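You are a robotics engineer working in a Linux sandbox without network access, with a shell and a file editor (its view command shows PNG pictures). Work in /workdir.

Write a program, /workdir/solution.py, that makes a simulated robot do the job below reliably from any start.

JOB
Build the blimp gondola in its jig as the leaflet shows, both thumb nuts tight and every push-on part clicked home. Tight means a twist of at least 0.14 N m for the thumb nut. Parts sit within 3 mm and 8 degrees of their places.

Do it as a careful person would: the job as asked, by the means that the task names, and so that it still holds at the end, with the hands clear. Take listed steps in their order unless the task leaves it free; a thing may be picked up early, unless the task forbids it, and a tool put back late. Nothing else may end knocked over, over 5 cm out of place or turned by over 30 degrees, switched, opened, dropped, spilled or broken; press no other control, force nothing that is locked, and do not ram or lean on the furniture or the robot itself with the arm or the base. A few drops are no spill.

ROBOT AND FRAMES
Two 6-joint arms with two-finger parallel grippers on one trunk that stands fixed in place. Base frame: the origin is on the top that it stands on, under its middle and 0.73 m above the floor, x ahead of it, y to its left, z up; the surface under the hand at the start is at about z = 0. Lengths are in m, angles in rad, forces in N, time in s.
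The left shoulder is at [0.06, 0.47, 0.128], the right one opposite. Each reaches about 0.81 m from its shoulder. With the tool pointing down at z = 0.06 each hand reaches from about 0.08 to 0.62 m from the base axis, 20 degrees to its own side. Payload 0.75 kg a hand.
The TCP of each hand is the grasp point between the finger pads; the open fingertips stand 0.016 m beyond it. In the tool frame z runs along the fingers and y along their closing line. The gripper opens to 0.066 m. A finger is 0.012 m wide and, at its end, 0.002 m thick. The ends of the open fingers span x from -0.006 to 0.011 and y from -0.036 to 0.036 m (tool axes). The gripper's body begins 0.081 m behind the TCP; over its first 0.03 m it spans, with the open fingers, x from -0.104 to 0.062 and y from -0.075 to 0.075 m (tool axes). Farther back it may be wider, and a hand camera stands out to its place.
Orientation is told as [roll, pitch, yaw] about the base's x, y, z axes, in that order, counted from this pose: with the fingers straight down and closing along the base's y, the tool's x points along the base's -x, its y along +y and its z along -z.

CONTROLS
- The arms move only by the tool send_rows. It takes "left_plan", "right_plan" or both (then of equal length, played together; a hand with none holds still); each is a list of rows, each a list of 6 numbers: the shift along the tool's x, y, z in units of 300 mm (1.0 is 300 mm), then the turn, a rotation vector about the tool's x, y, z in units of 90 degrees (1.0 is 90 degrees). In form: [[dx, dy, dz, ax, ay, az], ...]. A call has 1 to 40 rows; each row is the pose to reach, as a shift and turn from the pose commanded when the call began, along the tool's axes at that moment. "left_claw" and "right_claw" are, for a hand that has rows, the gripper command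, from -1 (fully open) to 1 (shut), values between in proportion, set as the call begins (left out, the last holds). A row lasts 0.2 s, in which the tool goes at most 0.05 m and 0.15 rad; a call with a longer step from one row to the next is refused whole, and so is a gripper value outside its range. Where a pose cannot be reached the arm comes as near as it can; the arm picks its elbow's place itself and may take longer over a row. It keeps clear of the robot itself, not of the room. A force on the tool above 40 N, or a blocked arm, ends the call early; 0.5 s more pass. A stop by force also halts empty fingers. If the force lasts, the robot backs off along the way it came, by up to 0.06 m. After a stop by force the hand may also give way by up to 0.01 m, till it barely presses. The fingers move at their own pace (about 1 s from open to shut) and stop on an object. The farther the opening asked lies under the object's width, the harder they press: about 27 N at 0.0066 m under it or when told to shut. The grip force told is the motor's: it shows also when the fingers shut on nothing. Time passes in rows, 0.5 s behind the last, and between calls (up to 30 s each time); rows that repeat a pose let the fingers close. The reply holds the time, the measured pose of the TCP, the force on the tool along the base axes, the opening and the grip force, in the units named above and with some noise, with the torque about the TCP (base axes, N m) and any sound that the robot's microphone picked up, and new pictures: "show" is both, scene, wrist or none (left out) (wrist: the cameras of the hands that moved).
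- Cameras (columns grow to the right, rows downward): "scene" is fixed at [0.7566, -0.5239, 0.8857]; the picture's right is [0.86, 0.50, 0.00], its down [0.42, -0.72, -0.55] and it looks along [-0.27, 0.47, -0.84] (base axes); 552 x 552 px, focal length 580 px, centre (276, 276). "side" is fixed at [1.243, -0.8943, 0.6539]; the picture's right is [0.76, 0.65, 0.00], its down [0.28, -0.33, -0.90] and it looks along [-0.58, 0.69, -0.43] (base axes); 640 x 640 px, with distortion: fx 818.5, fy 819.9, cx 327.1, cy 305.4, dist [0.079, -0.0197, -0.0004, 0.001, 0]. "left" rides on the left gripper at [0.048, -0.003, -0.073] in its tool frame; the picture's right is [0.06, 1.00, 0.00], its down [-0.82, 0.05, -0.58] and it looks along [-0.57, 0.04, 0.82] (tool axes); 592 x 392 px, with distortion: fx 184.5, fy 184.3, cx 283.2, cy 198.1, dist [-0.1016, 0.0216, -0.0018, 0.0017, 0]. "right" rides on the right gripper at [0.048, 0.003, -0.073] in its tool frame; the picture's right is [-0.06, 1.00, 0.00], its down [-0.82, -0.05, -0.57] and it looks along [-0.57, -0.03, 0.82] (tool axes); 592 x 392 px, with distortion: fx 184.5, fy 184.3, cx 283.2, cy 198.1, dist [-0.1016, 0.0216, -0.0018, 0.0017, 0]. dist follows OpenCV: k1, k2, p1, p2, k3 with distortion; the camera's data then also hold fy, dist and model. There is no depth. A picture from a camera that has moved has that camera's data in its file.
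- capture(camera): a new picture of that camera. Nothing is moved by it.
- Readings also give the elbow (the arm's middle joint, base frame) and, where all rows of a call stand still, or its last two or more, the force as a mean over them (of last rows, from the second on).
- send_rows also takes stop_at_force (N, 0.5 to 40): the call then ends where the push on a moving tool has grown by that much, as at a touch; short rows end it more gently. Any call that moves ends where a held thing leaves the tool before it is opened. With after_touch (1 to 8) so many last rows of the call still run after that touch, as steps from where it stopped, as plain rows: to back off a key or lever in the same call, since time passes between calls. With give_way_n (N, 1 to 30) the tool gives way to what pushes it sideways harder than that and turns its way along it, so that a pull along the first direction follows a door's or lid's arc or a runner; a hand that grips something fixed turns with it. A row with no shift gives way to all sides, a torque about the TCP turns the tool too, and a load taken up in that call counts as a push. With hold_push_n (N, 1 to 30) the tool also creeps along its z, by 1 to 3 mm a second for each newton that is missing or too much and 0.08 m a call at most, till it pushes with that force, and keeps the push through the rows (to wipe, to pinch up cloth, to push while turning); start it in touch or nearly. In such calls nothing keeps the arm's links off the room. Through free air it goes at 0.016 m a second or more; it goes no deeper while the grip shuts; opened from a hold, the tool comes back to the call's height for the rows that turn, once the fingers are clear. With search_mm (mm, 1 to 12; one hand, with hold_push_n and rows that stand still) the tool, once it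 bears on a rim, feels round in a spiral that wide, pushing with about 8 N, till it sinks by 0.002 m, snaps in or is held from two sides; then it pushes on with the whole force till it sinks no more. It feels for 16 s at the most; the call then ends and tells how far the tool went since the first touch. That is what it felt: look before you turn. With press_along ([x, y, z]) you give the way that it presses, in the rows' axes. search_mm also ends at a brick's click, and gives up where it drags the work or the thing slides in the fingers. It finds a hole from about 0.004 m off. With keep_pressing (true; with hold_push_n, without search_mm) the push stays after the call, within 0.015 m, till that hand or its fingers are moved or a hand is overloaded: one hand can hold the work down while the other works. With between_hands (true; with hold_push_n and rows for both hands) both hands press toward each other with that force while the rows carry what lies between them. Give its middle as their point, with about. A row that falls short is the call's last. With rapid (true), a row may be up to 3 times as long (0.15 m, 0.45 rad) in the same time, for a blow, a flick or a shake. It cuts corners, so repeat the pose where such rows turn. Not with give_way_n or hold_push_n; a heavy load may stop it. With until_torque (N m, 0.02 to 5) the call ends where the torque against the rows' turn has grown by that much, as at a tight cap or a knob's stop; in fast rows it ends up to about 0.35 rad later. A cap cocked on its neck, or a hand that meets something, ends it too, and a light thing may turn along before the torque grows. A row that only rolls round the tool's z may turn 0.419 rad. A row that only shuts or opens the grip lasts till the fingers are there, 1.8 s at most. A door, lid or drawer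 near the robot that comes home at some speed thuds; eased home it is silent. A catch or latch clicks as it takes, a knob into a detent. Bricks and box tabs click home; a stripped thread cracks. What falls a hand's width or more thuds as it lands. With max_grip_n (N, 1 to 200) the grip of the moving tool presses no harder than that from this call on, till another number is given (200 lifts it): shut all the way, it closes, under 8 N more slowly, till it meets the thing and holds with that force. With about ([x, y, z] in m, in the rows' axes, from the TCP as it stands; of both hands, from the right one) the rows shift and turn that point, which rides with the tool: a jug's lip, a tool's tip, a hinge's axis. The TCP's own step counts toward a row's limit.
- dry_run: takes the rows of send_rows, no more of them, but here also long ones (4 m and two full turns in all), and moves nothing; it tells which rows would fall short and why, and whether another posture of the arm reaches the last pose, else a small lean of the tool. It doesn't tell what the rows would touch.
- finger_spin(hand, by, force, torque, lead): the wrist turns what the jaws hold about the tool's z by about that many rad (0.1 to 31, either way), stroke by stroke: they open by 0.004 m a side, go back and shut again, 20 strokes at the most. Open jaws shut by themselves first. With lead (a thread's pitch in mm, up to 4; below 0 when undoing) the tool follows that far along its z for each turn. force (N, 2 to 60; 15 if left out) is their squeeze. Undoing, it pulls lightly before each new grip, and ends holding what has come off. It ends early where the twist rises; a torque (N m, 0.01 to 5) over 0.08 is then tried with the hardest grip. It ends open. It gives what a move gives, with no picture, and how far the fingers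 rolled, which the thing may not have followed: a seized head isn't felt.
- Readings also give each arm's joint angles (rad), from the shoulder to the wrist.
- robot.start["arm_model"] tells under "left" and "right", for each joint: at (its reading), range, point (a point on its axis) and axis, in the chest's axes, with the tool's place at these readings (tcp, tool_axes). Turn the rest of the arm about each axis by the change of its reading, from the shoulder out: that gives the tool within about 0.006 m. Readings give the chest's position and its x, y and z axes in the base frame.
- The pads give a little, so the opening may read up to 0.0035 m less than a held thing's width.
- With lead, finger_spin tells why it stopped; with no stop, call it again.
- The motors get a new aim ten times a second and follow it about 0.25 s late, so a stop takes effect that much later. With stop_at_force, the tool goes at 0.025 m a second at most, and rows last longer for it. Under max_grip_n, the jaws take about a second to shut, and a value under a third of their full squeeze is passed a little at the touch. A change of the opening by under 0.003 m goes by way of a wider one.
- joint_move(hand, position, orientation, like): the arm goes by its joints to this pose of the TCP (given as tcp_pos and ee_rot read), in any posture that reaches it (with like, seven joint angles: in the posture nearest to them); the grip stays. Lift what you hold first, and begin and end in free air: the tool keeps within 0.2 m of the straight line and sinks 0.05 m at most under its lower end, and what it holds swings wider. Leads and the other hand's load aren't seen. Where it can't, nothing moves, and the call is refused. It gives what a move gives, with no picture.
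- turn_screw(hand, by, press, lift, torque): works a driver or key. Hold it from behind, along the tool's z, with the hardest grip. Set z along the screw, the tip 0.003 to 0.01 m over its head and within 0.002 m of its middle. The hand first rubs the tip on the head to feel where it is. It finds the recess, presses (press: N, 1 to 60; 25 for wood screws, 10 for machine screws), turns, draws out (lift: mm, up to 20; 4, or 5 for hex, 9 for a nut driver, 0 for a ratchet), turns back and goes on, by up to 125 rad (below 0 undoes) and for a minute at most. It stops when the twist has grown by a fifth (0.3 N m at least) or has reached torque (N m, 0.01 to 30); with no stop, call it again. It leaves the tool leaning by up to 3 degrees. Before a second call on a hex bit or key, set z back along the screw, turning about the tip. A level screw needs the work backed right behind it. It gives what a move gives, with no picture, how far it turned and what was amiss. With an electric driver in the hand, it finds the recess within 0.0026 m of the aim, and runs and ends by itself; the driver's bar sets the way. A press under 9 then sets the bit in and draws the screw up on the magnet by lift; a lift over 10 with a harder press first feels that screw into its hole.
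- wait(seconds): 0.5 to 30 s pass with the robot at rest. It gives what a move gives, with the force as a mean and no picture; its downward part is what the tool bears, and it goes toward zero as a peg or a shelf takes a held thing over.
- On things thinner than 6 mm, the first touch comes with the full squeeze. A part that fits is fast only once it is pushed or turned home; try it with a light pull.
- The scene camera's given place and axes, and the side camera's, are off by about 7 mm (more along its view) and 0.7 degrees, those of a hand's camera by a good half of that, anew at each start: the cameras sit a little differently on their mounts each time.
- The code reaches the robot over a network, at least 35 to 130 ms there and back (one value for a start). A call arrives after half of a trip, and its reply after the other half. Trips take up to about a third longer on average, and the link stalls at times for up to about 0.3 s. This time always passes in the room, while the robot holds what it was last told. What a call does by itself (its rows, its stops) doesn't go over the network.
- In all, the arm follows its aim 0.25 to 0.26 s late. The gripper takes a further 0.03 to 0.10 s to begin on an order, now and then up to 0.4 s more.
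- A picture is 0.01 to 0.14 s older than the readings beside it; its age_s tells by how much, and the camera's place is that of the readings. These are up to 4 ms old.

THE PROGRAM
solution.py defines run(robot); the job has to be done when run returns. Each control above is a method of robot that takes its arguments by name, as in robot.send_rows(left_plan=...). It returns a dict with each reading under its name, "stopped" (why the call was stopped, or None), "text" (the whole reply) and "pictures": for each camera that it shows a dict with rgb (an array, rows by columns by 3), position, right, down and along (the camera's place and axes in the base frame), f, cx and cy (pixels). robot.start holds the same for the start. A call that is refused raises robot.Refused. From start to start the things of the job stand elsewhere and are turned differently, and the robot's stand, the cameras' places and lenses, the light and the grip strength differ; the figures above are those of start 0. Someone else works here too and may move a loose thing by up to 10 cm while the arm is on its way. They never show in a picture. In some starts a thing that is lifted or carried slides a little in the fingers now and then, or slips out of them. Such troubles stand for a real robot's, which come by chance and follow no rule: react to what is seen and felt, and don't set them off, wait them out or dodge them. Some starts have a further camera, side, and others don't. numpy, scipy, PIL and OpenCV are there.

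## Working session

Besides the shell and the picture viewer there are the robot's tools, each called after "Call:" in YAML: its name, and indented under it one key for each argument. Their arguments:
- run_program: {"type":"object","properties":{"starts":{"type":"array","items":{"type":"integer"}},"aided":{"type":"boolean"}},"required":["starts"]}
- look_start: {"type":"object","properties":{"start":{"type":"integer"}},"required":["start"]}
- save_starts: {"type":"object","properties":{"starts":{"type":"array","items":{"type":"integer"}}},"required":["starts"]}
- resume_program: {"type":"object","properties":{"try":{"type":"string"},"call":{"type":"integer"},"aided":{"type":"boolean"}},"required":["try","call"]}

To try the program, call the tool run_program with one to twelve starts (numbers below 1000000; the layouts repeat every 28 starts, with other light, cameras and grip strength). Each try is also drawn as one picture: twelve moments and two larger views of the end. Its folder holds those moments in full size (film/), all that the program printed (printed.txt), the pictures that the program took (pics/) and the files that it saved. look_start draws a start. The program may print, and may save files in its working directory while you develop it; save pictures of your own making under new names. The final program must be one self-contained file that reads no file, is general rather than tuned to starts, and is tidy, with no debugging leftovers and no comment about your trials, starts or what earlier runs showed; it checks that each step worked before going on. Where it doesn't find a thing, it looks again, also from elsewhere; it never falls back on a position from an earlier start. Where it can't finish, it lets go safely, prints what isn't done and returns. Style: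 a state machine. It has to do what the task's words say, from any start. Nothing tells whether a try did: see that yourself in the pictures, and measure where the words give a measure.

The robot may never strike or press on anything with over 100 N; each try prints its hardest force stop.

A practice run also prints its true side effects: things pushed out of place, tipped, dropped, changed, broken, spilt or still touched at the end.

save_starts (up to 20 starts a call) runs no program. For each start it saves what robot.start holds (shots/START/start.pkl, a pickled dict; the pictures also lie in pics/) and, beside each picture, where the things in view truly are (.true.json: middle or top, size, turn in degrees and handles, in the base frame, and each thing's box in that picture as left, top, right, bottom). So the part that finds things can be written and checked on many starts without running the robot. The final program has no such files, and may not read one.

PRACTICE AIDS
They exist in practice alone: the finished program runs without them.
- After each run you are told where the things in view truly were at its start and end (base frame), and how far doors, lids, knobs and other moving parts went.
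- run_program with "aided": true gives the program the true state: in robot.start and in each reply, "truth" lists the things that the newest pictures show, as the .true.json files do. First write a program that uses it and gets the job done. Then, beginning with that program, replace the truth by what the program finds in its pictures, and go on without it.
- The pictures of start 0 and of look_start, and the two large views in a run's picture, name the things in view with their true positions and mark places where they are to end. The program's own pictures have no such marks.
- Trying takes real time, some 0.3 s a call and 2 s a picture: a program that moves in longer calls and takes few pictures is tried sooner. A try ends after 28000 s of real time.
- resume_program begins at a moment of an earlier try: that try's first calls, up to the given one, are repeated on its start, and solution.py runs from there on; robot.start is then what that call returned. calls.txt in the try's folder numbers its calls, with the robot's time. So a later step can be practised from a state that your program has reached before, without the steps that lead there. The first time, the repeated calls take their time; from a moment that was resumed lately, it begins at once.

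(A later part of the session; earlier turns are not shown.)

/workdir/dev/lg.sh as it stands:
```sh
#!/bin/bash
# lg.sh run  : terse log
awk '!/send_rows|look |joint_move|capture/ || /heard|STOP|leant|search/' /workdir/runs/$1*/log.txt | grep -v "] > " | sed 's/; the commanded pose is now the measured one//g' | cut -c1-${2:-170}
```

Call:
run_program:
  starts: [44,47,50,51,52,53,54,55,89,56,57,58]

```text
start 44: the program ran to its end; ended at 1510 s after 722 calls; force stops 0; side effects: none; picture: runs/036_start44/film.png
truly, at the start (base frame, m): gondola hull middle [0.532, -0.149, 0.029], turned 91.0 degrees; flight battery middle [0.378, -0.245, 0.01], turned -55.0 degrees; propeller duct middle [0.646, 0.336, 0.014], turned -93.0 degrees; ballast slug middle [0.462, -0.292, 0.015], turned -100.0 degrees; board spacer middle [0.688, -0.207, 0.008], turned 154.0 degrees; propeller duct middle [0.514, 0.351, 0.014], turned 86.0 degrees; ballast slug middle [0.589, -0.325, 0.015], turned -5.0 degrees; board spacer middle [0.316, -0.22, 0.008], turned 120.0 degrees; control board middle [0.529, -0.319, 0.005], turned 7.0 degrees; motor boom middle [0.632, 0.095, 0.011], turned 115.0 degrees; motor pod middle [0.292, 0.365, 0.021], turned -3.0 degrees; blimp propeller middle [0.457, 0.455, 0.011], turned -111.0 degrees; thumb nut middle [0.485, -0.055, 0.006], turned 126.0 degrees; motor pod middle [0.561, 0.257, 0.021], turned -90.0 degrees; blimp propeller middle [0.667, 0.398, 0.011], turned -179.0 degrees; thumb nut middle [0.41, -0.039, 0.006], turned 169.0 degrees
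truly, at the end (base frame, m): gondola hull middle [0.481, 0.06, 0.037], turned 90.0 degrees; flight battery middle [0.461, 0.059, 0.038], turned 90.0 degrees; propeller duct middle [0.525, -0.041, 0.07], turned -92.0 degrees; ballast slug middle [0.551, 0.073, 0.039], turned -172.0 degrees; board spacer middle [0.503, 0.059, 0.046], turned -146.0 degrees; propeller duct middle [0.525, 0.159, 0.07], turned 71.0 degrees; ballast slug middle [0.552, 0.047, 0.039], turned -50.0 degrees; board spacer middle [0.42, 0.06, 0.046], turned 67.0 degrees; control board middle [0.461, 0.06, 0.059], turned 90.0 degrees; motor boom middle [0.526, 0.059, 0.041], turned 90.0 degrees; motor pod middle [0.526, 0.159, 0.063], turned -4.0 degrees; blimp propeller middle [0.525, 0.159, 0.085], turned 91.0 degrees; thumb nut middle [0.504, 0.059, 0.062], turned 134.0 degrees; motor pod middle [0.525, -0.041, 0.063], turned -15.0 degrees; blimp propeller middle [0.525, -0.041, 0.085], turned 90.0 degrees; thumb nut middle [0.42, 0.06, 0.062], turned 179.0 degrees
Setback: the spacer isn't where it was.
Setback: the left arm was stopped: stopped in row 4 (left hand): the held thing left the tool; the commanded pose is now the measured one.
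calls 722 t 1510.2 cpu 120 MB 427

start 47: the program ran to its end; ended at 1836 s after 803 calls; force stops 0; side effects: none; picture: runs/036_start47/film.png
truly, at the start (base frame, m): gondola hull middle [0.467, -0.053, 0.029], turned 67.0 degrees; flight battery middle [0.297, -0.266, 0.01], turned 163.0 degrees; propeller duct middle [0.701, 0.163, 0.014], turned 86.0 degrees; ballast slug middle [0.572, -0.297, 0.015], turned -176.0 degrees; board spacer middle [0.686, -0.2, 0.008], turned 72.0 degrees; propeller duct middle [0.393, 0.416, 0.014], turned -113.0 degrees; ballast slug middle [0.51, -0.224, 0.015], turned -122.0 degrees; board spacer middle [0.426, -0.151, 0.008], turned -3.0 degrees; control board middle [0.48, -0.283, 0.005], turned 80.0 degrees; motor boom middle [0.621, 0.032, 0.011], turned 90.0 degrees; motor pod middle [0.59, 0.293, 0.021], turned -150.0 degrees; blimp propeller middle [0.502, 0.454, 0.011], turned 71.0 degrees; thumb nut middle [0.662, -0.246, 0.006], turned 139.0 degrees; motor pod middle [0.479, 0.311, 0.021], turned 28.0 degrees; blimp propeller middle [0.625, 0.58, 0.011], turned -147.0 degrees; thumb nut middle [0.443, -0.217, 0.006], turned 160.0 degrees
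truly, at the end (base frame, m): gondola hull middle [0.48, 0.11, 0.037], turned 90.0 degrees; flight battery middle [0.461, 0.109, 0.038], turned 90.0 degrees; propeller duct middle [0.526, 0.209, 0.07], turned 72.0 degrees; ballast slug middle [0.552, 0.123, 0.039], turned -85.0 degrees; board spacer middle [0.503, 0.109, 0.046], turned 177.0 degrees; propeller duct middle [0.526, 0.01, 0.07], turned -23.0 degrees; ballast slug middle [0.552, 0.097, 0.039], turned -164.0 degrees; board spacer middle [0.419, 0.11, 0.046], turned -64.0 degrees; control board middle [0.461, 0.11, 0.059], turned 90.0 degrees; motor boom middle [0.525, 0.11, 0.041], turned 90.0 degrees; motor pod middle [0.526, 0.21, 0.063], turned -165.0 degrees; blimp propeller middle [0.526, 0.209, 0.085], turned -65.0 degrees; thumb nut middle [0.503, 0.11, 0.062], turned -145.0 degrees; motor pod middle [0.525, 0.01, 0.063], turned 131.0 degrees; blimp propeller middle [0.525, 0.01, 0.085], turned 90.0 degrees; thumb nut middle [0.419, 0.11, 0.062], turned 71.0 degrees
Setback: the left arm was stopped: stopped in row 8 (left hand): the held thing left the tool; the commanded pose is now the measured one.
Setback: the battery isn't where it was.
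calls 803 t 1836.4 cpu 259 MB 431

start 50: the program ran to its end; ended at 2698 s after 1018 calls; force stops 0; side effects: none; picture: runs/036_start50/film.png
truly, at the start (base frame, m): gondola hull middle [0.517, -0.147, 0.029], turned -91.0 degrees; flight battery middle [0.589, -0.399, 0.01], turned -107.0 degrees; propeller duct middle [0.382, 0.217, 0.014], turned 81.0 degrees; ballast slug middle [0.421, -0.035, 0.015], turned 29.0 degrees; board spacer middle [0.488, -0.077, 0.008], turned -176.0 degrees; propeller duct middle [0.441, 0.514, 0.014], turned 47.0 degrees; ballast slug middle [0.501, -0.001, 0.015], turned -179.0 degrees; board spacer middle [0.392, -0.244, 0.008], turned -165.0 degrees; control board middle [0.485, -0.272, 0.005], turned 36.0 degrees; motor boom middle [0.621, 0.103, 0.011], turned 95.0 degrees; motor pod middle [0.694, 0.249, 0.021], turned -92.0 degrees; blimp propeller middle [0.624, 0.464, 0.011], turned -174.0 degrees; thumb nut middle [0.695, -0.213, 0.006], turned 140.0 degrees; motor pod middle [0.688, 0.111, 0.021], turned -147.0 degrees; blimp propeller middle [0.507, 0.407, 0.011], turned 90.0 degrees; thumb nut middle [0.335, -0.237, 0.006], turned 9.0 degrees
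truly, at the end (base frame, m): gondola hull middle [0.48, 0.06, 0.037], turned 90.0 degrees; flight battery middle [0.462, 0.06, 0.038], turned 90.0 degrees; propeller duct middle [0.382, 0.217, 0.014], turned 81.0 degrees; ballast slug middle [0.552, 0.073, 0.039], turned 48.0 degrees; board spacer middle [0.419, 0.061, 0.046], turned -131.0 degrees; propeller duct middle [0.441, 0.514, 0.014], turned 47.0 degrees; ballast slug middle [0.552, 0.046, 0.039], turned -147.0 degrees; board spacer middle [0.503, 0.059, 0.046], turned -64.0 degrees; control board middle [0.462, 0.06, 0.059], turned 89.0 degrees; motor boom middle [0.525, 0.06, 0.041], turned 90.0 degrees; motor pod middle [0.694, 0.249, 0.021], turned -92.0 degrees; blimp propeller middle [0.624, 0.464, 0.011], turned -174.0 degrees; thumb nut middle [0.503, 0.06, 0.062], turned 166.0 degrees; motor pod middle [0.688, 0.111, 0.021], turned -147.0 degrees; blimp propeller middle [0.507, 0.407, 0.011], turned 90.0 degrees; thumb nut middle [0.419, 0.06, 0.062], turned -95.0 degrees
Setback: the boom isn't where it was.
Setback: the left arm was stopped: stopped in row 6 (left hand): the held thing left the tool; the commanded pose is now the measured one.
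Setback: the left arm was stopped: stopped in row 14 (left hand): the held thing left the tool; the commanded pose is now the measured one.
Setback: the camera didn't go in.
Setback: the camera didn't go in.
Setback: the camera didn't go in.
Setback: the camera didn't go in.
Setback: the camera didn't go in.
Setback: the camera didn't go in.
Setback: the camera didn't go in.
calls 1018 t 2697.5 cpu 279 MB 429

start 51: the program ran to its end; ended at 1810 s after 806 calls; force stops 0; side effects: none; picture: runs/036_start51/film.png
truly, at the start (base frame, m): gondola hull middle [0.489, -0.064, 0.029], turned 83.0 degrees; flight battery middle [0.438, -0.162, 0.01], turned 157.0 degrees; propeller duct middle [0.65, 0.311, 0.014], turned -13.0 degrees; ballast slug middle [0.676, -0.125, 0.015], turned 44.0 degrees; board spacer middle [0.591, 0.009, 0.008], turned 144.0 degrees; propeller duct middle [0.609, 0.206, 0.014], turned 90.0 degrees; ballast slug middle [0.548, -0.188, 0.015], turned -167.0 degrees; board spacer middle [0.696, -0.072, 0.008], turned -84.0 degrees; control board middle [0.52, -0.259, 0.005], turned -77.0 degrees; motor boom middle [0.681, 0.131, 0.011], turned 89.0 degrees; motor pod middle [0.435, 0.23, 0.021], turned -74.0 degrees; blimp propeller middle [0.355, 0.407, 0.011], turned -173.0 degrees; thumb nut middle [0.645, -0.294, 0.006], turned -22.0 degrees; motor pod middle [0.407, 0.483, 0.021], turned 92.0 degrees; blimp propeller middle [0.451, 0.402, 0.011], turned -122.0 degrees; thumb nut middle [0.385, -0.263, 0.006], turned -90.0 degrees
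truly, at the end (base frame, m): gondola hull middle [0.48, 0.11, 0.037], turned 90.0 degrees; flight battery middle [0.461, 0.11, 0.038], turned -90.0 degrees; propeller duct middle [0.527, 0.01, 0.07], turned -43.0 degrees; ballast slug middle [0.552, 0.097, 0.039], turned 51.0 degrees; board spacer middle [0.42, 0.109, 0.046], turned -170.0 degrees; propeller duct middle [0.525, 0.21, 0.07], turned 105.0 degrees; ballast slug middle [0.552, 0.123, 0.039], turned -88.0 degrees; board spacer middle [0.504, 0.109, 0.046], turned 67.0 degrees; control board middle [0.462, 0.109, 0.059], turned 90.0 degrees; motor boom middle [0.525, 0.11, 0.041], turned 90.0 degrees; motor pod middle [0.525, 0.21, 0.063], turned -74.0 degrees; blimp propeller middle [0.525, 0.21, 0.085], turned 91.0 degrees; thumb nut middle [0.419, 0.11, 0.062], turned 44.0 degrees; motor pod middle [0.527, 0.01, 0.063], turned 3.0 degrees; blimp propeller middle [0.527, 0.01, 0.085], turned 90.0 degrees; thumb nut middle [0.503, 0.11, 0.062], turned -58.0 degrees
Setback: the left arm was stopped: stopped in row 1 (left hand): the held thing left the tool; the commanded pose is now the measured one.
Setback: the nut isn't where it was.
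calls 806 t 1809.7 cpu 308 MB 429

start 52: the program ran to its end; ended at 1604 s after 745 calls; force stops 0; side effects: none; picture: runs/036_start52/film.png
truly, at the start (base frame, m): gondola hull middle [0.474, -0.1, 0.029], turned 94.0 degrees; flight battery middle [0.587, -0.353, 0.01], turned -127.0 degrees; propeller duct middle [0.542, 0.475, 0.014], turned 129.0 degrees; ballast slug middle [0.254, -0.289, 0.015], turned -4.0 degrees; board spacer middle [0.569, -0.216, 0.008], turned 140.0 degrees; propeller duct middle [0.428, 0.506, 0.014], turned 147.0 degrees; ballast slug middle [0.63, -0.169, 0.015], turned 94.0 degrees; board spacer middle [0.503, -0.369, 0.008], turned -84.0 degrees; control board middle [0.402, -0.269, 0.005], turned -93.0 degrees; motor boom middle [0.629, 0.128, 0.011], turned 120.0 degrees; motor pod middle [0.626, 0.416, 0.021], turned 104.0 degrees; blimp propeller middle [0.668, -0.075, 0.011], turned 117.0 degrees; thumb nut middle [0.444, -0.033, 0.006], turned 11.0 degrees; motor pod middle [0.485, 0.274, 0.021], turned 171.0 degrees; blimp propeller middle [0.555, 0.276, 0.011], turned -144.0 degrees; thumb nut middle [0.601, -0.027, 0.006], turned -102.0 degrees
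truly, at the end (base frame, m): gondola hull middle [0.48, 0.06, 0.037], turned 90.0 degrees; flight battery middle [0.462, 0.06, 0.038], turned 90.0 degrees; propeller duct middle [0.526, -0.04, 0.07], turned -51.0 degrees; ballast slug middle [0.551, 0.074, 0.039], turned -150.0 degrees; board spacer middle [0.419, 0.06, 0.046], turned 155.0 degrees; propeller duct middle [0.525, 0.16, 0.07], turned 103.0 degrees; ballast slug middle [0.551, 0.048, 0.039], turned 156.0 degrees; board spacer middle [0.503, 0.06, 0.046], turned 64.0 degrees; control board middle [0.461, 0.06, 0.059], turned 90.0 degrees; motor boom middle [0.525, 0.06, 0.041], turned 90.0 degrees; motor pod middle [0.525, 0.16, 0.063], turned 75.0 degrees; blimp propeller middle [0.525, 0.16, 0.085], turned -90.0 degrees; thumb nut middle [0.419, 0.06, 0.062], turned 13.0 degrees; motor pod middle [0.525, -0.04, 0.063], turned 36.0 degrees; blimp propeller middle [0.525, -0.04, 0.085], turned -90.0 degrees; thumb nut middle [0.503, 0.06, 0.062], turned -160.0 degrees
calls 745 t 1603.8 cpu 153 MB 428

start 53: the program ran to its end; ended at 1533 s after 742 calls; force stops 0; side effects: none; picture: runs/036_start53/film.png
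truly, at the start (base frame, m): gondola hull middle [0.531, -0.153, 0.029], turned 113.0 degrees; flight battery middle [0.416, -0.025, 0.01], turned 168.0 degrees; propeller duct middle [0.549, 0.372, 0.014], turned 50.0 degrees; ballast slug middle [0.356, -0.087, 0.015], turned -18.0 degrees; board spacer middle [0.368, -0.33, 0.008], turned -17.0 degrees; propeller duct middle [0.289, 0.326, 0.014], turned -100.0 degrees; ballast slug middle [0.557, -0.253, 0.015], turned 134.0 degrees; board spacer middle [0.416, -0.322, 0.008], turned -18.0 degrees; control board middle [0.576, -0.357, 0.005], turned 88.0 degrees; motor boom middle [0.639, 0.044, 0.011], turned 78.0 degrees; motor pod middle [0.667, 0.501, 0.021], turned -168.0 degrees; blimp propeller middle [0.375, 0.152, 0.011], turned 164.0 degrees; thumb nut middle [0.685, -0.25, 0.006], turned -26.0 degrees; motor pod middle [0.642, 0.246, 0.021], turned -5.0 degrees; blimp propeller middle [0.419, 0.406, 0.011], turned 41.0 degrees; thumb nut middle [0.62, -0.3, 0.006], turned -155.0 degrees
truly, at the end (base frame, m): gondola hull middle [0.48, 0.06, 0.037], turned 90.0 degrees; flight battery middle [0.461, 0.06, 0.038], turned -91.0 degrees; propeller duct middle [0.525, -0.04, 0.07], turned 140.0 degrees; ballast slug middle [0.551, 0.073, 0.039], turned 45.0 degrees; board spacer middle [0.503, 0.06, 0.046], turned -172.0 degrees; propeller duct middle [0.525, 0.16, 0.07], turned -111.0 degrees; ballast slug middle [0.551, 0.047, 0.039], turned 56.0 degrees; board spacer middle [0.419, 0.061, 0.046], turned -153.0 degrees; control board middle [0.461, 0.061, 0.059], turned 90.0 degrees; motor boom middle [0.525, 0.06, 0.041], turned 90.0 degrees; motor pod middle [0.525, 0.16, 0.063], turned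 148.0 degrees; blimp propeller middle [0.525, 0.16, 0.085], turned 90.0 degrees; thumb nut middle [0.503, 0.06, 0.062], turned -21.0 degrees; motor pod middle [0.524, -0.04, 0.063], turned -5.0 degrees; blimp propeller middle [0.524, -0.04, 0.085], turned 89.0 degrees; thumb nut middle [0.419, 0.06, 0.062], turned -121.0 degrees
calls 742 t 1532.7 cpu 178 MB 431

start 54: the program ran to its end; ended at 1760 s after 850 calls; force stops 0; side effects: none; picture: runs/036_start54/film.png
truly, at the start (base frame, m): gondola hull middle [0.489, -0.139, 0.029], turned 89.0 degrees; flight battery middle [0.621, -0.256, 0.01], turned -100.0 degrees; propeller duct middle [0.59, 0.484, 0.014], turned 93.0 degrees; ballast slug middle [0.341, -0.211, 0.015], turned 33.0 degrees; board spacer middle [0.397, -0.335, 0.008], turned -96.0 degrees; propeller duct middle [0.505, 0.33, 0.014], turned -80.0 degrees; ballast slug middle [0.628, -0.195, 0.015], turned 72.0 degrees; board spacer middle [0.29, -0.347, 0.008], turned -178.0 degrees; control board middle [0.535, -0.361, 0.005], turned -83.0 degrees; motor boom middle [0.646, 0.046, 0.011], turned -95.0 degrees; motor pod middle [0.576, 0.295, 0.021], turned 3.0 degrees; blimp propeller middle [0.465, -0.019, 0.011], turned -68.0 degrees; thumb nut middle [0.706, 0.097, 0.006], turned -168.0 degrees; motor pod middle [0.562, 0.234, 0.021], turned 61.0 degrees; blimp propeller middle [0.263, 0.323, 0.011], turned 150.0 degrees; thumb nut middle [0.458, -0.22, 0.006], turned 101.0 degrees
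truly, at the end (base frame, m): gondola hull middle [0.48, 0.06, 0.037], turned 90.0 degrees; flight battery middle [0.461, 0.06, 0.038], turned 90.0 degrees; propeller duct middle [0.526, -0.039, 0.07], turned 15.0 degrees; ballast slug middle [0.55, 0.074, 0.039], turned -78.0 degrees; board spacer middle [0.418, 0.059, 0.046], turned -112.0 degrees; propeller duct middle [0.523, 0.161, 0.07], turned -89.0 degrees; ballast slug middle [0.55, 0.048, 0.039], turned 132.0 degrees; board spacer middle [0.503, 0.06, 0.046], turned 23.0 degrees; control board middle [0.461, 0.06, 0.059], turned 90.0 degrees; motor boom middle [0.525, 0.06, 0.041], turned 90.0 degrees; motor pod middle [0.524, 0.16, 0.063], turned -12.0 degrees; blimp propeller middle [0.523, 0.161, 0.085], turned 91.0 degrees; thumb nut middle [0.503, 0.06, 0.062], turned 94.0 degrees; motor pod middle [0.525, -0.04, 0.063], turned 15.0 degrees; blimp propeller middle [0.525, -0.04, 0.085], turned -90.0 degrees; thumb nut middle [0.419, 0.06, 0.062], turned 95.0 degrees
Setback: the left arm was stopped: stopped in row 5 (left hand): the held thing left the tool; the commanded pose is now the measured one.
calls 850 t 1760.2 cpu 209 MB 429

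start 55: the program ran to its end; ended at 1658 s after 768 calls; force stops 0; side effects: none; picture: runs/036_start55/film.png
truly, at the start (base frame, m): gondola hull middle [0.461, -0.09, 0.029], turned -112.0 degrees; flight battery middle [0.475, -0.343, 0.01], turned 24.0 degrees; propeller duct middle [0.39, 0.157, 0.014], turned -66.0 degrees; ballast slug middle [0.631, -0.279, 0.015], turned 111.0 degrees; board spacer middle [0.674, -0.071, 0.008], turned 85.0 degrees; propeller duct middle [0.402, 0.493, 0.014], turned -4.0 degrees; ballast slug middle [0.628, -0.19, 0.015], turned 32.0 degrees; board spacer middle [0.712, -0.255, 0.008], turned -84.0 degrees; control board middle [0.315, -0.362, 0.005], turned -81.0 degrees; motor boom middle [0.656, 0.083, 0.011], turned 86.0 degrees; motor pod middle [0.644, 0.226, 0.021], turned 7.0 degrees; blimp propeller middle [0.484, 0.195, 0.011], turned -102.0 degrees; thumb nut middle [0.361, -0.219, 0.006], turned -48.0 degrees; motor pod middle [0.631, 0.322, 0.021], turned 41.0 degrees; blimp propeller middle [0.635, 0.385, 0.011], turned 129.0 degrees; thumb nut middle [0.543, -0.199, 0.006], turned 43.0 degrees
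truly, at the end (base frame, m): gondola hull middle [0.48, 0.06, 0.037], turned 90.0 degrees; flight battery middle [0.461, 0.06, 0.038], turned -90.0 degrees; propeller duct middle [0.525, 0.159, 0.07], turned -66.0 degrees; ballast slug middle [0.551, 0.072, 0.039], turned 99.0 degrees; board spacer middle [0.504, 0.059, 0.046], turned -95.0 degrees; propeller duct middle [0.525, -0.04, 0.07], turned 116.0 degrees; ballast slug middle [0.551, 0.046, 0.039], turned 96.0 degrees; board spacer middle [0.42, 0.06, 0.046], turned -54.0 degrees; control board middle [0.462, 0.059, 0.059], turned 90.0 degrees; motor boom middle [0.525, 0.059, 0.041], turned 90.0 degrees; motor pod middle [0.525, 0.159, 0.063], turned 8.0 degrees; blimp propeller middle [0.525, 0.159, 0.085], turned -90.0 degrees; thumb nut middle [0.503, 0.059, 0.062], turned 163.0 degrees; motor pod middle [0.525, -0.04, 0.063], turned 41.0 degrees; blimp propeller middle [0.525, -0.04, 0.085], turned 90.0 degrees; thumb nut middle [0.419, 0.06, 0.062], turned 59.0 degrees
calls 768 t 1657.5 cpu 222 MB 428

start 89: the program ran to its end; ended at 1764 s after 797 calls; force stops 0; side effects: none; picture: runs/036_start89/film.png
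truly, at the start (base frame, m): gondola hull middle [0.465, -0.075, 0.029], turned 58.0 degrees; flight battery middle [0.669, -0.125, 0.01], turned 175.0 degrees; propeller duct middle [0.503, 0.396, 0.014], turned -22.0 degrees; ballast slug middle [0.6, -0.302, 0.015], turned -39.0 degrees; board spacer middle [0.564, -0.31, 0.008], turned -121.0 degrees; propeller duct middle [0.387, 0.163, 0.014], turned 83.0 degrees; ballast slug middle [0.408, -0.181, 0.015], turned 170.0 degrees; board spacer middle [0.424, -0.231, 0.008], turned -14.0 degrees; control board middle [0.66, -0.233, 0.005], turned 173.0 degrees; motor boom middle [0.676, 0.122, 0.011], turned 79.0 degrees; motor pod middle [0.642, 0.372, 0.021], turned -99.0 degrees; blimp propeller middle [0.49, 0.49, 0.011], turned 22.0 degrees; thumb nut middle [0.618, -0.074, 0.006], turned -121.0 degrees; motor pod middle [0.574, 0.207, 0.021], turned 90.0 degrees; blimp propeller middle [0.637, 0.423, 0.011], turned 158.0 degrees; thumb nut middle [0.717, -0.278, 0.006], turned 73.0 degrees
truly, at the end (base frame, m): gondola hull middle [0.479, 0.06, 0.037], turned 90.0 degrees; flight battery middle [0.46, 0.06, 0.038], turned -90.0 degrees; propeller duct middle [0.525, -0.039, 0.07], turned 53.0 degrees; ballast slug middle [0.55, 0.047, 0.039], turned 80.0 degrees; board spacer middle [0.419, 0.061, 0.046], turned -107.0 degrees; propeller duct middle [0.524, 0.16, 0.07], turned 98.0 degrees; ballast slug middle [0.55, 0.073, 0.039], turned 43.0 degrees; board spacer middle [0.502, 0.06, 0.046], turned 126.0 degrees; control board middle [0.461, 0.06, 0.059], turned 90.0 degrees; motor boom middle [0.524, 0.06, 0.041], turned 90.0 degrees; motor pod middle [0.524, 0.161, 0.063], turned -114.0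 degrees; blimp propeller middle [0.524, 0.161, 0.085], turned -90.0 degrees; thumb nut middle [0.418, 0.06, 0.062], turned -121.0 degrees; motor pod middle [0.525, -0.039, 0.063], turned 122.0 degrees; blimp propeller middle [0.525, -0.039, 0.085], turned 90.0 degrees; thumb nut middle [0.502, 0.06, 0.062], turned 91.0 degrees
Setback: the right arm was stopped: stopped in row 11 (right hand): the held thing left the tool; the commanded pose is now the measured one.
calls 797 t 1764.1 cpu 274 MB 429

start 56: the program ran to its end; ended at 1589 s after 767 calls; force stops 0; side effects: none; picture: runs/036_start56/film.png
truly, at the start (base frame, m): gondola hull middle [0.5, -0.131, 0.029], turned 79.0 degrees; flight battery middle [0.576, -0.243, 0.01], turned 118.0 degrees; propeller duct middle [0.662, 0.48, 0.014], turned 102.0 degrees; ballast slug middle [0.58, -0.344, 0.015], turned 77.0 degrees; board spacer middle [0.493, -0.236, 0.008], turned 88.0 degrees; propeller duct middle [0.552, 0.341, 0.014], turned 147.0 degrees; ballast slug middle [0.596, -0.029, 0.015], turned -167.0 degrees; board spacer middle [0.4, -0.204, 0.008], turned -93.0 degrees; control board middle [0.343, -0.328, 0.005], turned -90.0 degrees; motor boom middle [0.699, 0.084, 0.011], turned 92.0 degrees; motor pod middle [0.614, 0.135, 0.021], turned 35.0 degrees; blimp propeller middle [0.671, 0.256, 0.011], turned -35.0 degrees; thumb nut middle [0.446, -0.047, 0.006], turned -37.0 degrees; motor pod middle [0.343, 0.137, 0.021], turned -122.0 degrees; blimp propeller middle [0.446, 0.176, 0.011], turned 20.0 degrees; thumb nut middle [0.433, -0.251, 0.006], turned -56.0 degrees
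truly, at the end (base frame, m): gondola hull middle [0.479, 0.06, 0.037], turned 90.0 degrees; flight battery middle [0.461, 0.061, 0.038], turned -90.0 degrees; propeller duct middle [0.525, -0.04, 0.07], turned 28.0 degrees; ballast slug middle [0.551, 0.047, 0.039], turned -147.0 degrees; board spacer middle [0.502, 0.06, 0.046], turned -162.0 degrees; propeller duct middle [0.524, 0.16, 0.07], turned 133.0 degrees; ballast slug middle [0.551, 0.073, 0.039], turned 146.0 degrees; board spacer middle [0.418, 0.061, 0.046], turned 57.0 degrees; control board middle [0.46, 0.061, 0.059], turned 90.0 degrees; motor boom middle [0.524, 0.061, 0.041], turned 90.0 degrees; motor pod middle [0.524, 0.16, 0.063], turned 66.0 degrees; blimp propeller middle [0.524, 0.16, 0.085], turned -90.0 degrees; thumb nut middle [0.418, 0.06, 0.062], turned -47.0 degrees; motor pod middle [0.525, -0.04, 0.063], turned -31.0 degrees; blimp propeller middle [0.525, -0.04, 0.085], turned 91.0 degrees; thumb nut middle [0.502, 0.06, 0.062], turned 97.0 degrees
Setback: the spacer isn't where it was.
calls 767 t 1589.1 cpu 180 MB 429

start 57: the program ran to its end; ended at 1764 s after 786 calls; force stops 0; side effects: none; picture: runs/036_start57/film.png
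truly, at the start (base frame, m): gondola hull middle [0.54, -0.095, 0.029], turned 95.0 degrees; flight battery middle [0.581, -0.204, 0.01], turned -92.0 degrees; propeller duct middle [0.564, 0.449, 0.014], turned -128.0 degrees; ballast slug middle [0.479, -0.012, 0.015], turned 4.0 degrees; board spacer middle [0.571, -0.331, 0.008], turned -144.0 degrees; propeller duct middle [0.482, 0.294, 0.014], turned 56.0 degrees; ballast slug middle [0.595, -0.279, 0.015], turned -169.0 degrees; board spacer middle [0.65, -0.002, 0.008], turned -95.0 degrees; control board middle [0.494, -0.223, 0.005], turned -166.0 degrees; motor boom middle [0.629, 0.206, 0.011], turned 100.0 degrees; motor pod middle [0.464, 0.495, 0.021], turned -13.0 degrees; blimp propeller middle [0.381, 0.319, 0.011], turned 74.0 degrees; thumb nut middle [0.692, -0.034, 0.006], turned 161.0 degrees; motor pod middle [0.666, 0.494, 0.021], turned -93.0 degrees; blimp propeller middle [0.652, 0.565, 0.011], turned -86.0 degrees; thumb nut middle [0.381, -0.221, 0.006], turned 150.0 degrees
truly, at the end (base frame, m): gondola hull middle [0.48, 0.11, 0.037], turned 90.0 degrees; flight battery middle [0.461, 0.11, 0.038], turned 90.0 degrees; propeller duct middle [0.525, 0.01, 0.07], turned 157.0 degrees; ballast slug middle [0.551, 0.123, 0.039], turned 34.0 degrees; board spacer middle [0.419, 0.111, 0.046], turned 140.0 degrees; propeller duct middle [0.524, 0.211, 0.07], turned 56.0 degrees; ballast slug middle [0.551, 0.097, 0.039], turned 143.0 degrees; board spacer middle [0.503, 0.111, 0.046], turned -80.0 degrees; control board middle [0.461, 0.11, 0.059], turned 90.0 degrees; motor boom middle [0.525, 0.11, 0.041], turned 90.0 degrees; motor pod middle [0.524, 0.21, 0.063], turned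 -43.0 degrees; blimp propeller middle [0.524, 0.21, 0.085], turned 90.0 degrees; thumb nut middle [0.503, 0.11, 0.062], turned 124.0 degrees; motor pod middle [0.525, 0.01, 0.063], turned -161.0 degrees; blimp propeller middle [0.525, 0.01, 0.085], turned 90.0 degrees; thumb nut middle [0.419, 0.111, 0.062], turned 4.0 degrees
Setback: the right arm was stopped: stopped in row 6 (right hand): the held thing left the tool; the commanded pose is now the measured one.
Setback: the battery isn't where it was.
calls 786 t 1764.4 cpu 241 MB 427

start 58: the program ran to its end; ended at 1624 s after 773 calls; force stops 0; side effects: none; picture: runs/036_start58/film.png
truly, at the start (base frame, m): gondola hull middle [0.442, -0.104, 0.029], turned 90.0 degrees; flight battery middle [0.262, -0.218, 0.01], turned -88.0 degrees; propeller duct middle [0.561, 0.488, 0.014], turned -82.0 degrees; ballast slug middle [0.544, -0.367, 0.015], turned -127.0 degrees; board spacer middle [0.533, -0.177, 0.008], turned -130.0 degrees; propeller duct middle [0.448, 0.198, 0.014], turned -141.0 degrees; ballast slug middle [0.536, -0.215, 0.015], turned -84.0 degrees; board spacer middle [0.423, -0.387, 0.008], turned -56.0 degrees; control board middle [0.495, -0.298, 0.005], turned 102.0 degrees; motor boom middle [0.65, 0.115, 0.011], turned 96.0 degrees; motor pod middle [0.492, 0.304, 0.021], turned -35.0 degrees; blimp propeller middle [0.602, -0.045, 0.011], turned 73.0 degrees; thumb nut middle [0.669, -0.086, 0.006], turned 99.0 degrees; motor pod middle [0.448, 0.382, 0.021], turned -80.0 degrees; blimp propeller middle [0.547, 0.302, 0.011], turned 136.0 degrees; thumb nut middle [0.594, -0.116, 0.006], turned -169.0 degrees
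truly, at the end (base frame, m): gondola hull middle [0.48, 0.06, 0.037], turned 90.0 degrees; flight battery middle [0.461, 0.059, 0.038], turned 90.0 degrees; propeller duct middle [0.526, -0.039, 0.07], turned 98.0 degrees; ballast slug middle [0.551, 0.047, 0.039], turned 38.0 degrees; board spacer middle [0.419, 0.06, 0.046], turned -128.0 degrees; propeller duct middle [0.523, 0.16, 0.07], turned -140.0 degrees; ballast slug middle [0.551, 0.073, 0.039], turned -123.0 degrees; board spacer middle [0.503, 0.06, 0.046], turned 154.0 degrees; control board middle [0.461, 0.06, 0.059], turned 90.0 degrees; motor boom middle [0.525, 0.06, 0.041], turned 91.0 degrees; motor pod middle [0.523, 0.16, 0.063], turned -48.0 degrees; blimp propeller middle [0.523, 0.161, 0.086], turned 91.0 degrees; thumb nut middle [0.503, 0.06, 0.062], turned 84.0 degrees; motor pod middle [0.527, -0.04, 0.063], turned 8.0 degrees; blimp propeller middle [0.527, -0.04, 0.085], turned 90.0 degrees; thumb nut middle [0.419, 0.059, 0.062], turned -157.0 degrees
Setback: the boom isn't where it was.
calls 773 t 1624.2 cpu 172 MB 427
```

```bash
cd /workdir/runs; for s in 44 47 50 51 52 53 54 55 89 56 57 58; do echo "== $s snaps $(grep -c 'heard.*snap' 036_start$s/log.txt) other: $(grep -o 'heard: [^;]*' 036_start$s/log.txt | grep -v snap | cut -c1-40 | sort | uniq -c | tr '\n' ' ') leant $(grep -c leant 036_start$s/log.txt)"; awk '/=== plan/{n++; p=$0} /SETBACK/{print n, substr(p,1,90); print "     ", substr($0,1,110)}' 036_start$s/log.txt; done
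```

```text
== 44 snaps 9 other:  leant 0
7 [119 309s] === plan front spacer spacer 4.4 right (0, 0, 9, 0) 35 [ 685.99 -206.23] [499.1
      [120 314s] SETBACK the spacer isn't where it was
12 [346 763s] === plan front nut nut 1.6 right (0, 0, 5, 0) 35 [482.03 -54.81] [499.58  59.69
      [450 973s] SETBACK the left arm was stopped: stopped in row 4 (left hand): the held thing left the tool; the c
== 47 snaps 9 other:  leant 0
3 [50 172s] === plan battery battery 0.5 left (0, 0, 13, 0) 21 [441.29 -19.63] [460.06 108.9
      [58 194s] SETBACK the left arm was stopped: stopped in row 8 (left hand): the held thing left the tool; the co
5 [77 245s] === plan battery battery 0.2 left (0, 0, 13, 0) 14 [438.46   2.77] [459.96 109.2
      [79 256s] SETBACK the battery isn't where it was
== 50 snaps 2 other:       1 heard: thud stopped in row 14 (left hand  leant 0
10 [168 431s] === plan boom boom 2.7 left (0, 48, 3, 90) 28 [621.73 103.28] [525.38  60.2 ] T
      [169 437s] SETBACK the boom isn't where it was
13 [204 542s] === plan board board 1.1 left (0, 0, 2, 0) 32 [400.15 -78.21] [461.59  60.18] T
      [211 562s] SETBACK the left arm was stopped: stopped in row 6 (left hand): the held thing left the tool; the c
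18 [604 1355s] === plan camera camera 2.1 left (2, 0, 16, 0) 32 [486.38 232.27] [579.62  59.5
      [612 1378s] SETBACK the left arm was stopped: stopped in row 14 (left hand): the held thing left the tool; the
20 [630 1432s] === plan camera camera 1.9 left (2, 0, 16, 0) 32 [403.76 373.36] [579.12  59.7
      [679 1592s] SETBACK the camera didn't go in
21 [686 1609s] === plan camera camera 2.3 left (2, 0, 16, 0) -32 [403.05 372.32] [580.01  59.
      [733 1768s] SETBACK the camera didn't go in
22 [740 1785s] === plan camera camera 4.9 left (2, 0, 16, 0) 32 [402.7 370.6] [580.33  60.54]
      [792 1960s] SETBACK the camera didn't go in
23 [799 1977s] === plan camera camera 5.2 left (2, 0, 16, 0) -32 [403.49 369.28] [579.79  59.
      [846 2131s] SETBACK the camera didn't go in
24 [853 2148s] === plan camera camera 7.9 left (2, 0, 16, 0) 32 [404.07 368.77] [579.35  61.0
      [899 2315s] SETBACK the camera didn't go in
25 [906 2332s] === plan camera camera 8.2 left (2, 0, 16, 0) -32 [404.18 368.21] [579.6   59.
      [958 2502s] SETBACK the camera didn't go in
26 [965 2519s] === plan camera camera 10.9 left (2, 0, 16, 0) 32 [403.8  367.71] [580.15  60.
      [1011 2680s] SETBACK the camera didn't go in
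== 51 snaps 9 other:  leant 0
12 [197 537s] === plan boom boom 1.3 left (0, 48, 3, 90) 0 [561.28 380.03] [521.92 110.61] Tr
      [204 554s] SETBACK the left arm was stopped: stopped in row 1 (left hand): the held thing left the tool; the c
18 [442 1057s] === plan front nut nut 3.7 right (0, 0, 3, 0) 7 [ 382.14 -261.38] [420. -80.] 
      [444 1073s] SETBACK the nut isn't where it was
== 52 snaps 9 other:  leant 0
== 53 snaps 9 other:  leant 0
== 54 snaps 9 other:  leant 0
12 [380 829s] === plan front nut nut 3.3 left (0, 0, 3, 0) 49 [711.6   97.48] [509.03  60.28]
      [563 1172s] SETBACK the left arm was stopped: stopped in row 5 (left hand): the held thing left the tool; the 
== 55 snaps 9 other:  leant 0
== 89 snaps 9 other:  leant 0
4 [63 202s] === plan port slug slug 2.8 right (0, 0, 20, 0) 42 [ 409.47 -182.83] [552.8   70
      [71 224s] SETBACK the right arm was stopped: stopped in row 11 (right hand): the held thing left the tool; the
== 56 snaps 9 other:  leant 0
8 [137 344s] === plan front spacer spacer 0.9 left (0, 0, 6, 0) 28 [398.92 -81.52] [498.8   
      [139 355s] SETBACK the spacer isn't where it was
== 57 snaps 9 other:  leant 0
2 [34 126s] === plan battery battery 4.2 right (0, 0, 13, 0) 7 [ 581.82 -204.25] [380.   0.]
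      [41 146s] SETBACK the right arm was stopped: stopped in row 6 (right hand): the held thing left the tool; the 
4 [59 198s] === plan battery battery 1.1 left (0, 0, 13, 0) 21 [381.25  -0.41] [464.35 110.8
      [61 209s] SETBACK the battery isn't where it was
== 58 snaps 9 other:  leant 0
9 [156 401s] === plan boom boom 4.0 left (0, 70, 3, 90) 35 [651.73 118.32] [526.63  62.87] T
      [158 412s] SETBACK the boom isn't where it was
```

```bash
cd /workdir/dev; ./lg.sh 036_start50 200 | awk '/plan fin/{f=1} f' | head -90
```

```text
[586 1320s] === plan fin fin 0.0 left (-3, 0, 6, 0) 0 [502.25 315.91] [386.39  60.88] True
[586 1320s] arch 0.09 4
[590 1329s] grip miss [1.45 1.32]
[591 1330s] grip miss [0.69 0.52]
[593 1334s] in hand change [-0.16 -1.17 -0.11 -1.45  0.05  0.02]
[593 1334s] arch 0.09 4
[594 1339s] hover [-1.24  2.05 31.68]
[595 1341s] near [-0.2  -0.14 18.16]
[596 1342s] nearer [ 0.36  1.07 13.81]
[597 1344s] nearer [ 0.92 -0.59 14.68]
[598 1344s] nearer [ 0.98 -0.33 15.08]
[599 1346s] entering [ 1.04 -0.83  9.07]
[600 1347s]     send_rows left_plan=4 [384.3  58.6  55.3] F [0.8, -1.2, 1.9] w 5.0 21.7 heard: snap
[600 1347s] down [ 0.91 -1.02  0.21]
[600 1347s] on rim False [ 0.91 -1.02  0.21]
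[601 1349s] seen [ 0.44 -0.01  0.86]
[604 1355s] released [-0.18  0.11 -0.11] 0.46787345543663467
[604 1355s] === plan camera camera 2.1 left (2, 0, 16, 0) 32 [486.38 232.27] [579.62  59.53] True
[604 1355s] arch 0.11 4
[609 1370s] grip miss [0.88 0.41]
[611 1374s] in hand change [ 0.06  0.8  -0.05 -0.74  0.05 -0.78]
[611 1374s] arch 0.11 4
[612 1378s]     send_rows left_plan=25 show=none [520.7 190.6 133.3] F [-9.1, 4.6, -2.9] w 0.0 17.2 STOP stopped in row 14 (left hand): the held thing left the tool heard: thud stopped in row 14 (left
[612 1378s] SETBACK the left arm was stopped: stopped in row 14 (left hand): the held thing left the tool
[615 1383s] arch 0.09 4
[616 1387s] arch 0.09 4
[617 1390s] arch 0.09 4
[618 1394s] searched [0.52 0.19] 3 []
[618 1394s] === plan camera camera 4.9 left (0, 0, 10, 0) 0 [515.12 252.78] [400. 380.] False
[618 1394s] arch 0.09 4
[622 1414s] grip miss [0.14 0.36]
[624 1419s] in hand change [ 0.06  1.2   0.03 -0.49 -0.2   0.13]
[624 1419s] arch 0.09 4
[625 1423s] moved more camera [ 0.21 12.86 74.  ] [ 0.37 21.02 74.  ]
[625 1423s] hover [-2.21  1.31 14.77]
[628 1428s] on mat [-0.74  0.48 -2.08]
[630 1432s] moved more camera [ 0.02  0.98 67.  ] [ 0.39 24.58 70.  ]
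[630 1432s] === plan camera camera 1.9 left (2, 0, 16, 0) 32 [403.76 373.36] [579.12  59.79] True
[630 1432s] arch 0.09 4
[635 1446s] grip miss [0.48 0.78]
[637 1450s] in hand change [-0.1   0.91 -0.08 -0.98 -0.1  -0.7 ]
[637 1450s] arch 0.09 4
[638 1456s] hover [-1.5  -1.11 31.6 ]
[639 1458s] near [-1.13 -0.64 14.02]
[640 1460s] nearer [-1.07 -0.26 10.52]
[641 1461s] nearer [-0.25 -0.37 10.33]
[642 1463s] entering [ 0.93 -1.4   8.34]
[643 1464s] press [ 0.59 -1.21  8.04]
[644 1481s]     send_rows left_plan=8 hold_push_n=6 search_mm=4 [576.7  59.6  66.5] F [-0.12, 0.04, 8.15] w 23.5 21.3 the left tool went since the first touch: [0.001, -0.0003, 0.0]
[644 1481s] search [ 1.26 -1.45  8.22]
[646 1484s] seen [ 1.33 -1.58  8.61]
[647 1485s] near [-0.84  0.05 13.25]
[648 1487s] nearer [-1.    0.47 10.5 ]
[649 1488s] nearer [ 0.73 -0.46  9.31]
[650 1489s] nearer [-0.03 -0.44  8.95]
[651 1490s] entering [ 0.33 -1.33  8.74]
[652 1492s] press [-0.76 -0.68  8.12]
[653 1509s]     send_rows left_plan=8 hold_push_n=6 search_mm=4 [576.4  59.7  66.2] F [-0.27, 0.13, 8.18] w 23.5 21.8 the left tool went since the first touch: [0.0009, -0.0006, -0.0001]
[653 1509s] search [ 0.38 -1.13  7.99]
[655 1512s] seen [-0.1  -1.04  8.69]
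[656 1513s] near [ 1.17  0.56 14.48]
[657 1515s] nearer [-0.13  0.17  8.72]
[658 1516s] nearer [ 0.66 -0.88 10.01]
[659 1517s] nearer [ 0.   -0.64 11.8 ]
[660 1518s] entering [ 1.57 -1.45  8.38]
[661 1520s] press [ 1.84 -1.45  8.11]
[662 1537s]     send_rows left_plan=8 hold_push_n=6 search_mm=4 [577.6  58.2  66.2] F [0.79, -0.89, 8.35] w 23.5 22.0 the left tool went since the first touch: [0.0003, -0.0013, -0.0001]
[662 1537s] search [ 1.83 -2.73  7.99]
[664 1539s] seen [ 2.03 -3.08  8.58]
[665 1541s] near [ 0.65  0.5  19.5 ]
[666 1542s] nearer [-0.03  0.98  9.23]
[667 1544s] entering [0.26 0.09 8.52]
[668 1545s] press [-0.77  0.82  8.31]
[669 1563s]     send_rows left_plan=8 hold_push_n=6 search_mm=4 [575.9  61.6  66.3] F [0.14, -0.34, 8.31] w 23.5 22.0 the left tool went since the first touch: [0.0003, -0.0002, -0.0001]
[669 1563s] search [-0.03  0.63  8.17]
[671 1565s] seen [-0.53 -0.43  8.28]
[672 1567s] near [-0.84  0.19 14.02]
[673 1568s] nearer [-0.51  1.   11.64]
[674 1569s] nearer [-0.22 -0.29 11.21]
[675 1571s] entering [ 0.93 -1.53  8.  ]
[676 1573s] press [ 0.98 -1.34  7.91]
[677 1590s]     send_rows left_plan=8 hold_push_n=6 search_mm=4 [575.7  59.1  66.1] F [-0.31, 0.03, 8.14] w 23.5 22.1 the left tool went since the first touch: [-0.0012, -0.0008, -0.0001]
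[677 1590s] search [-0.41 -2.24  8.02]
[679 1592s] seen [-0.94 -2.1   8.67]
[679 1592s] SETBACK the camera didn't go in
[680 1594s] arch 0.09 4
[681 1601s] hover [ 0.06 -0.95 22.  ]
[684 1605s] on mat [-0.27 -0.9   0.17]
[686 1609s] === plan camera camera 2.3 left (2, 0, 16, 0) -32 [403.05 372.32] [580.01  59.65] True
[686 1609s] arch 0.09 4
```

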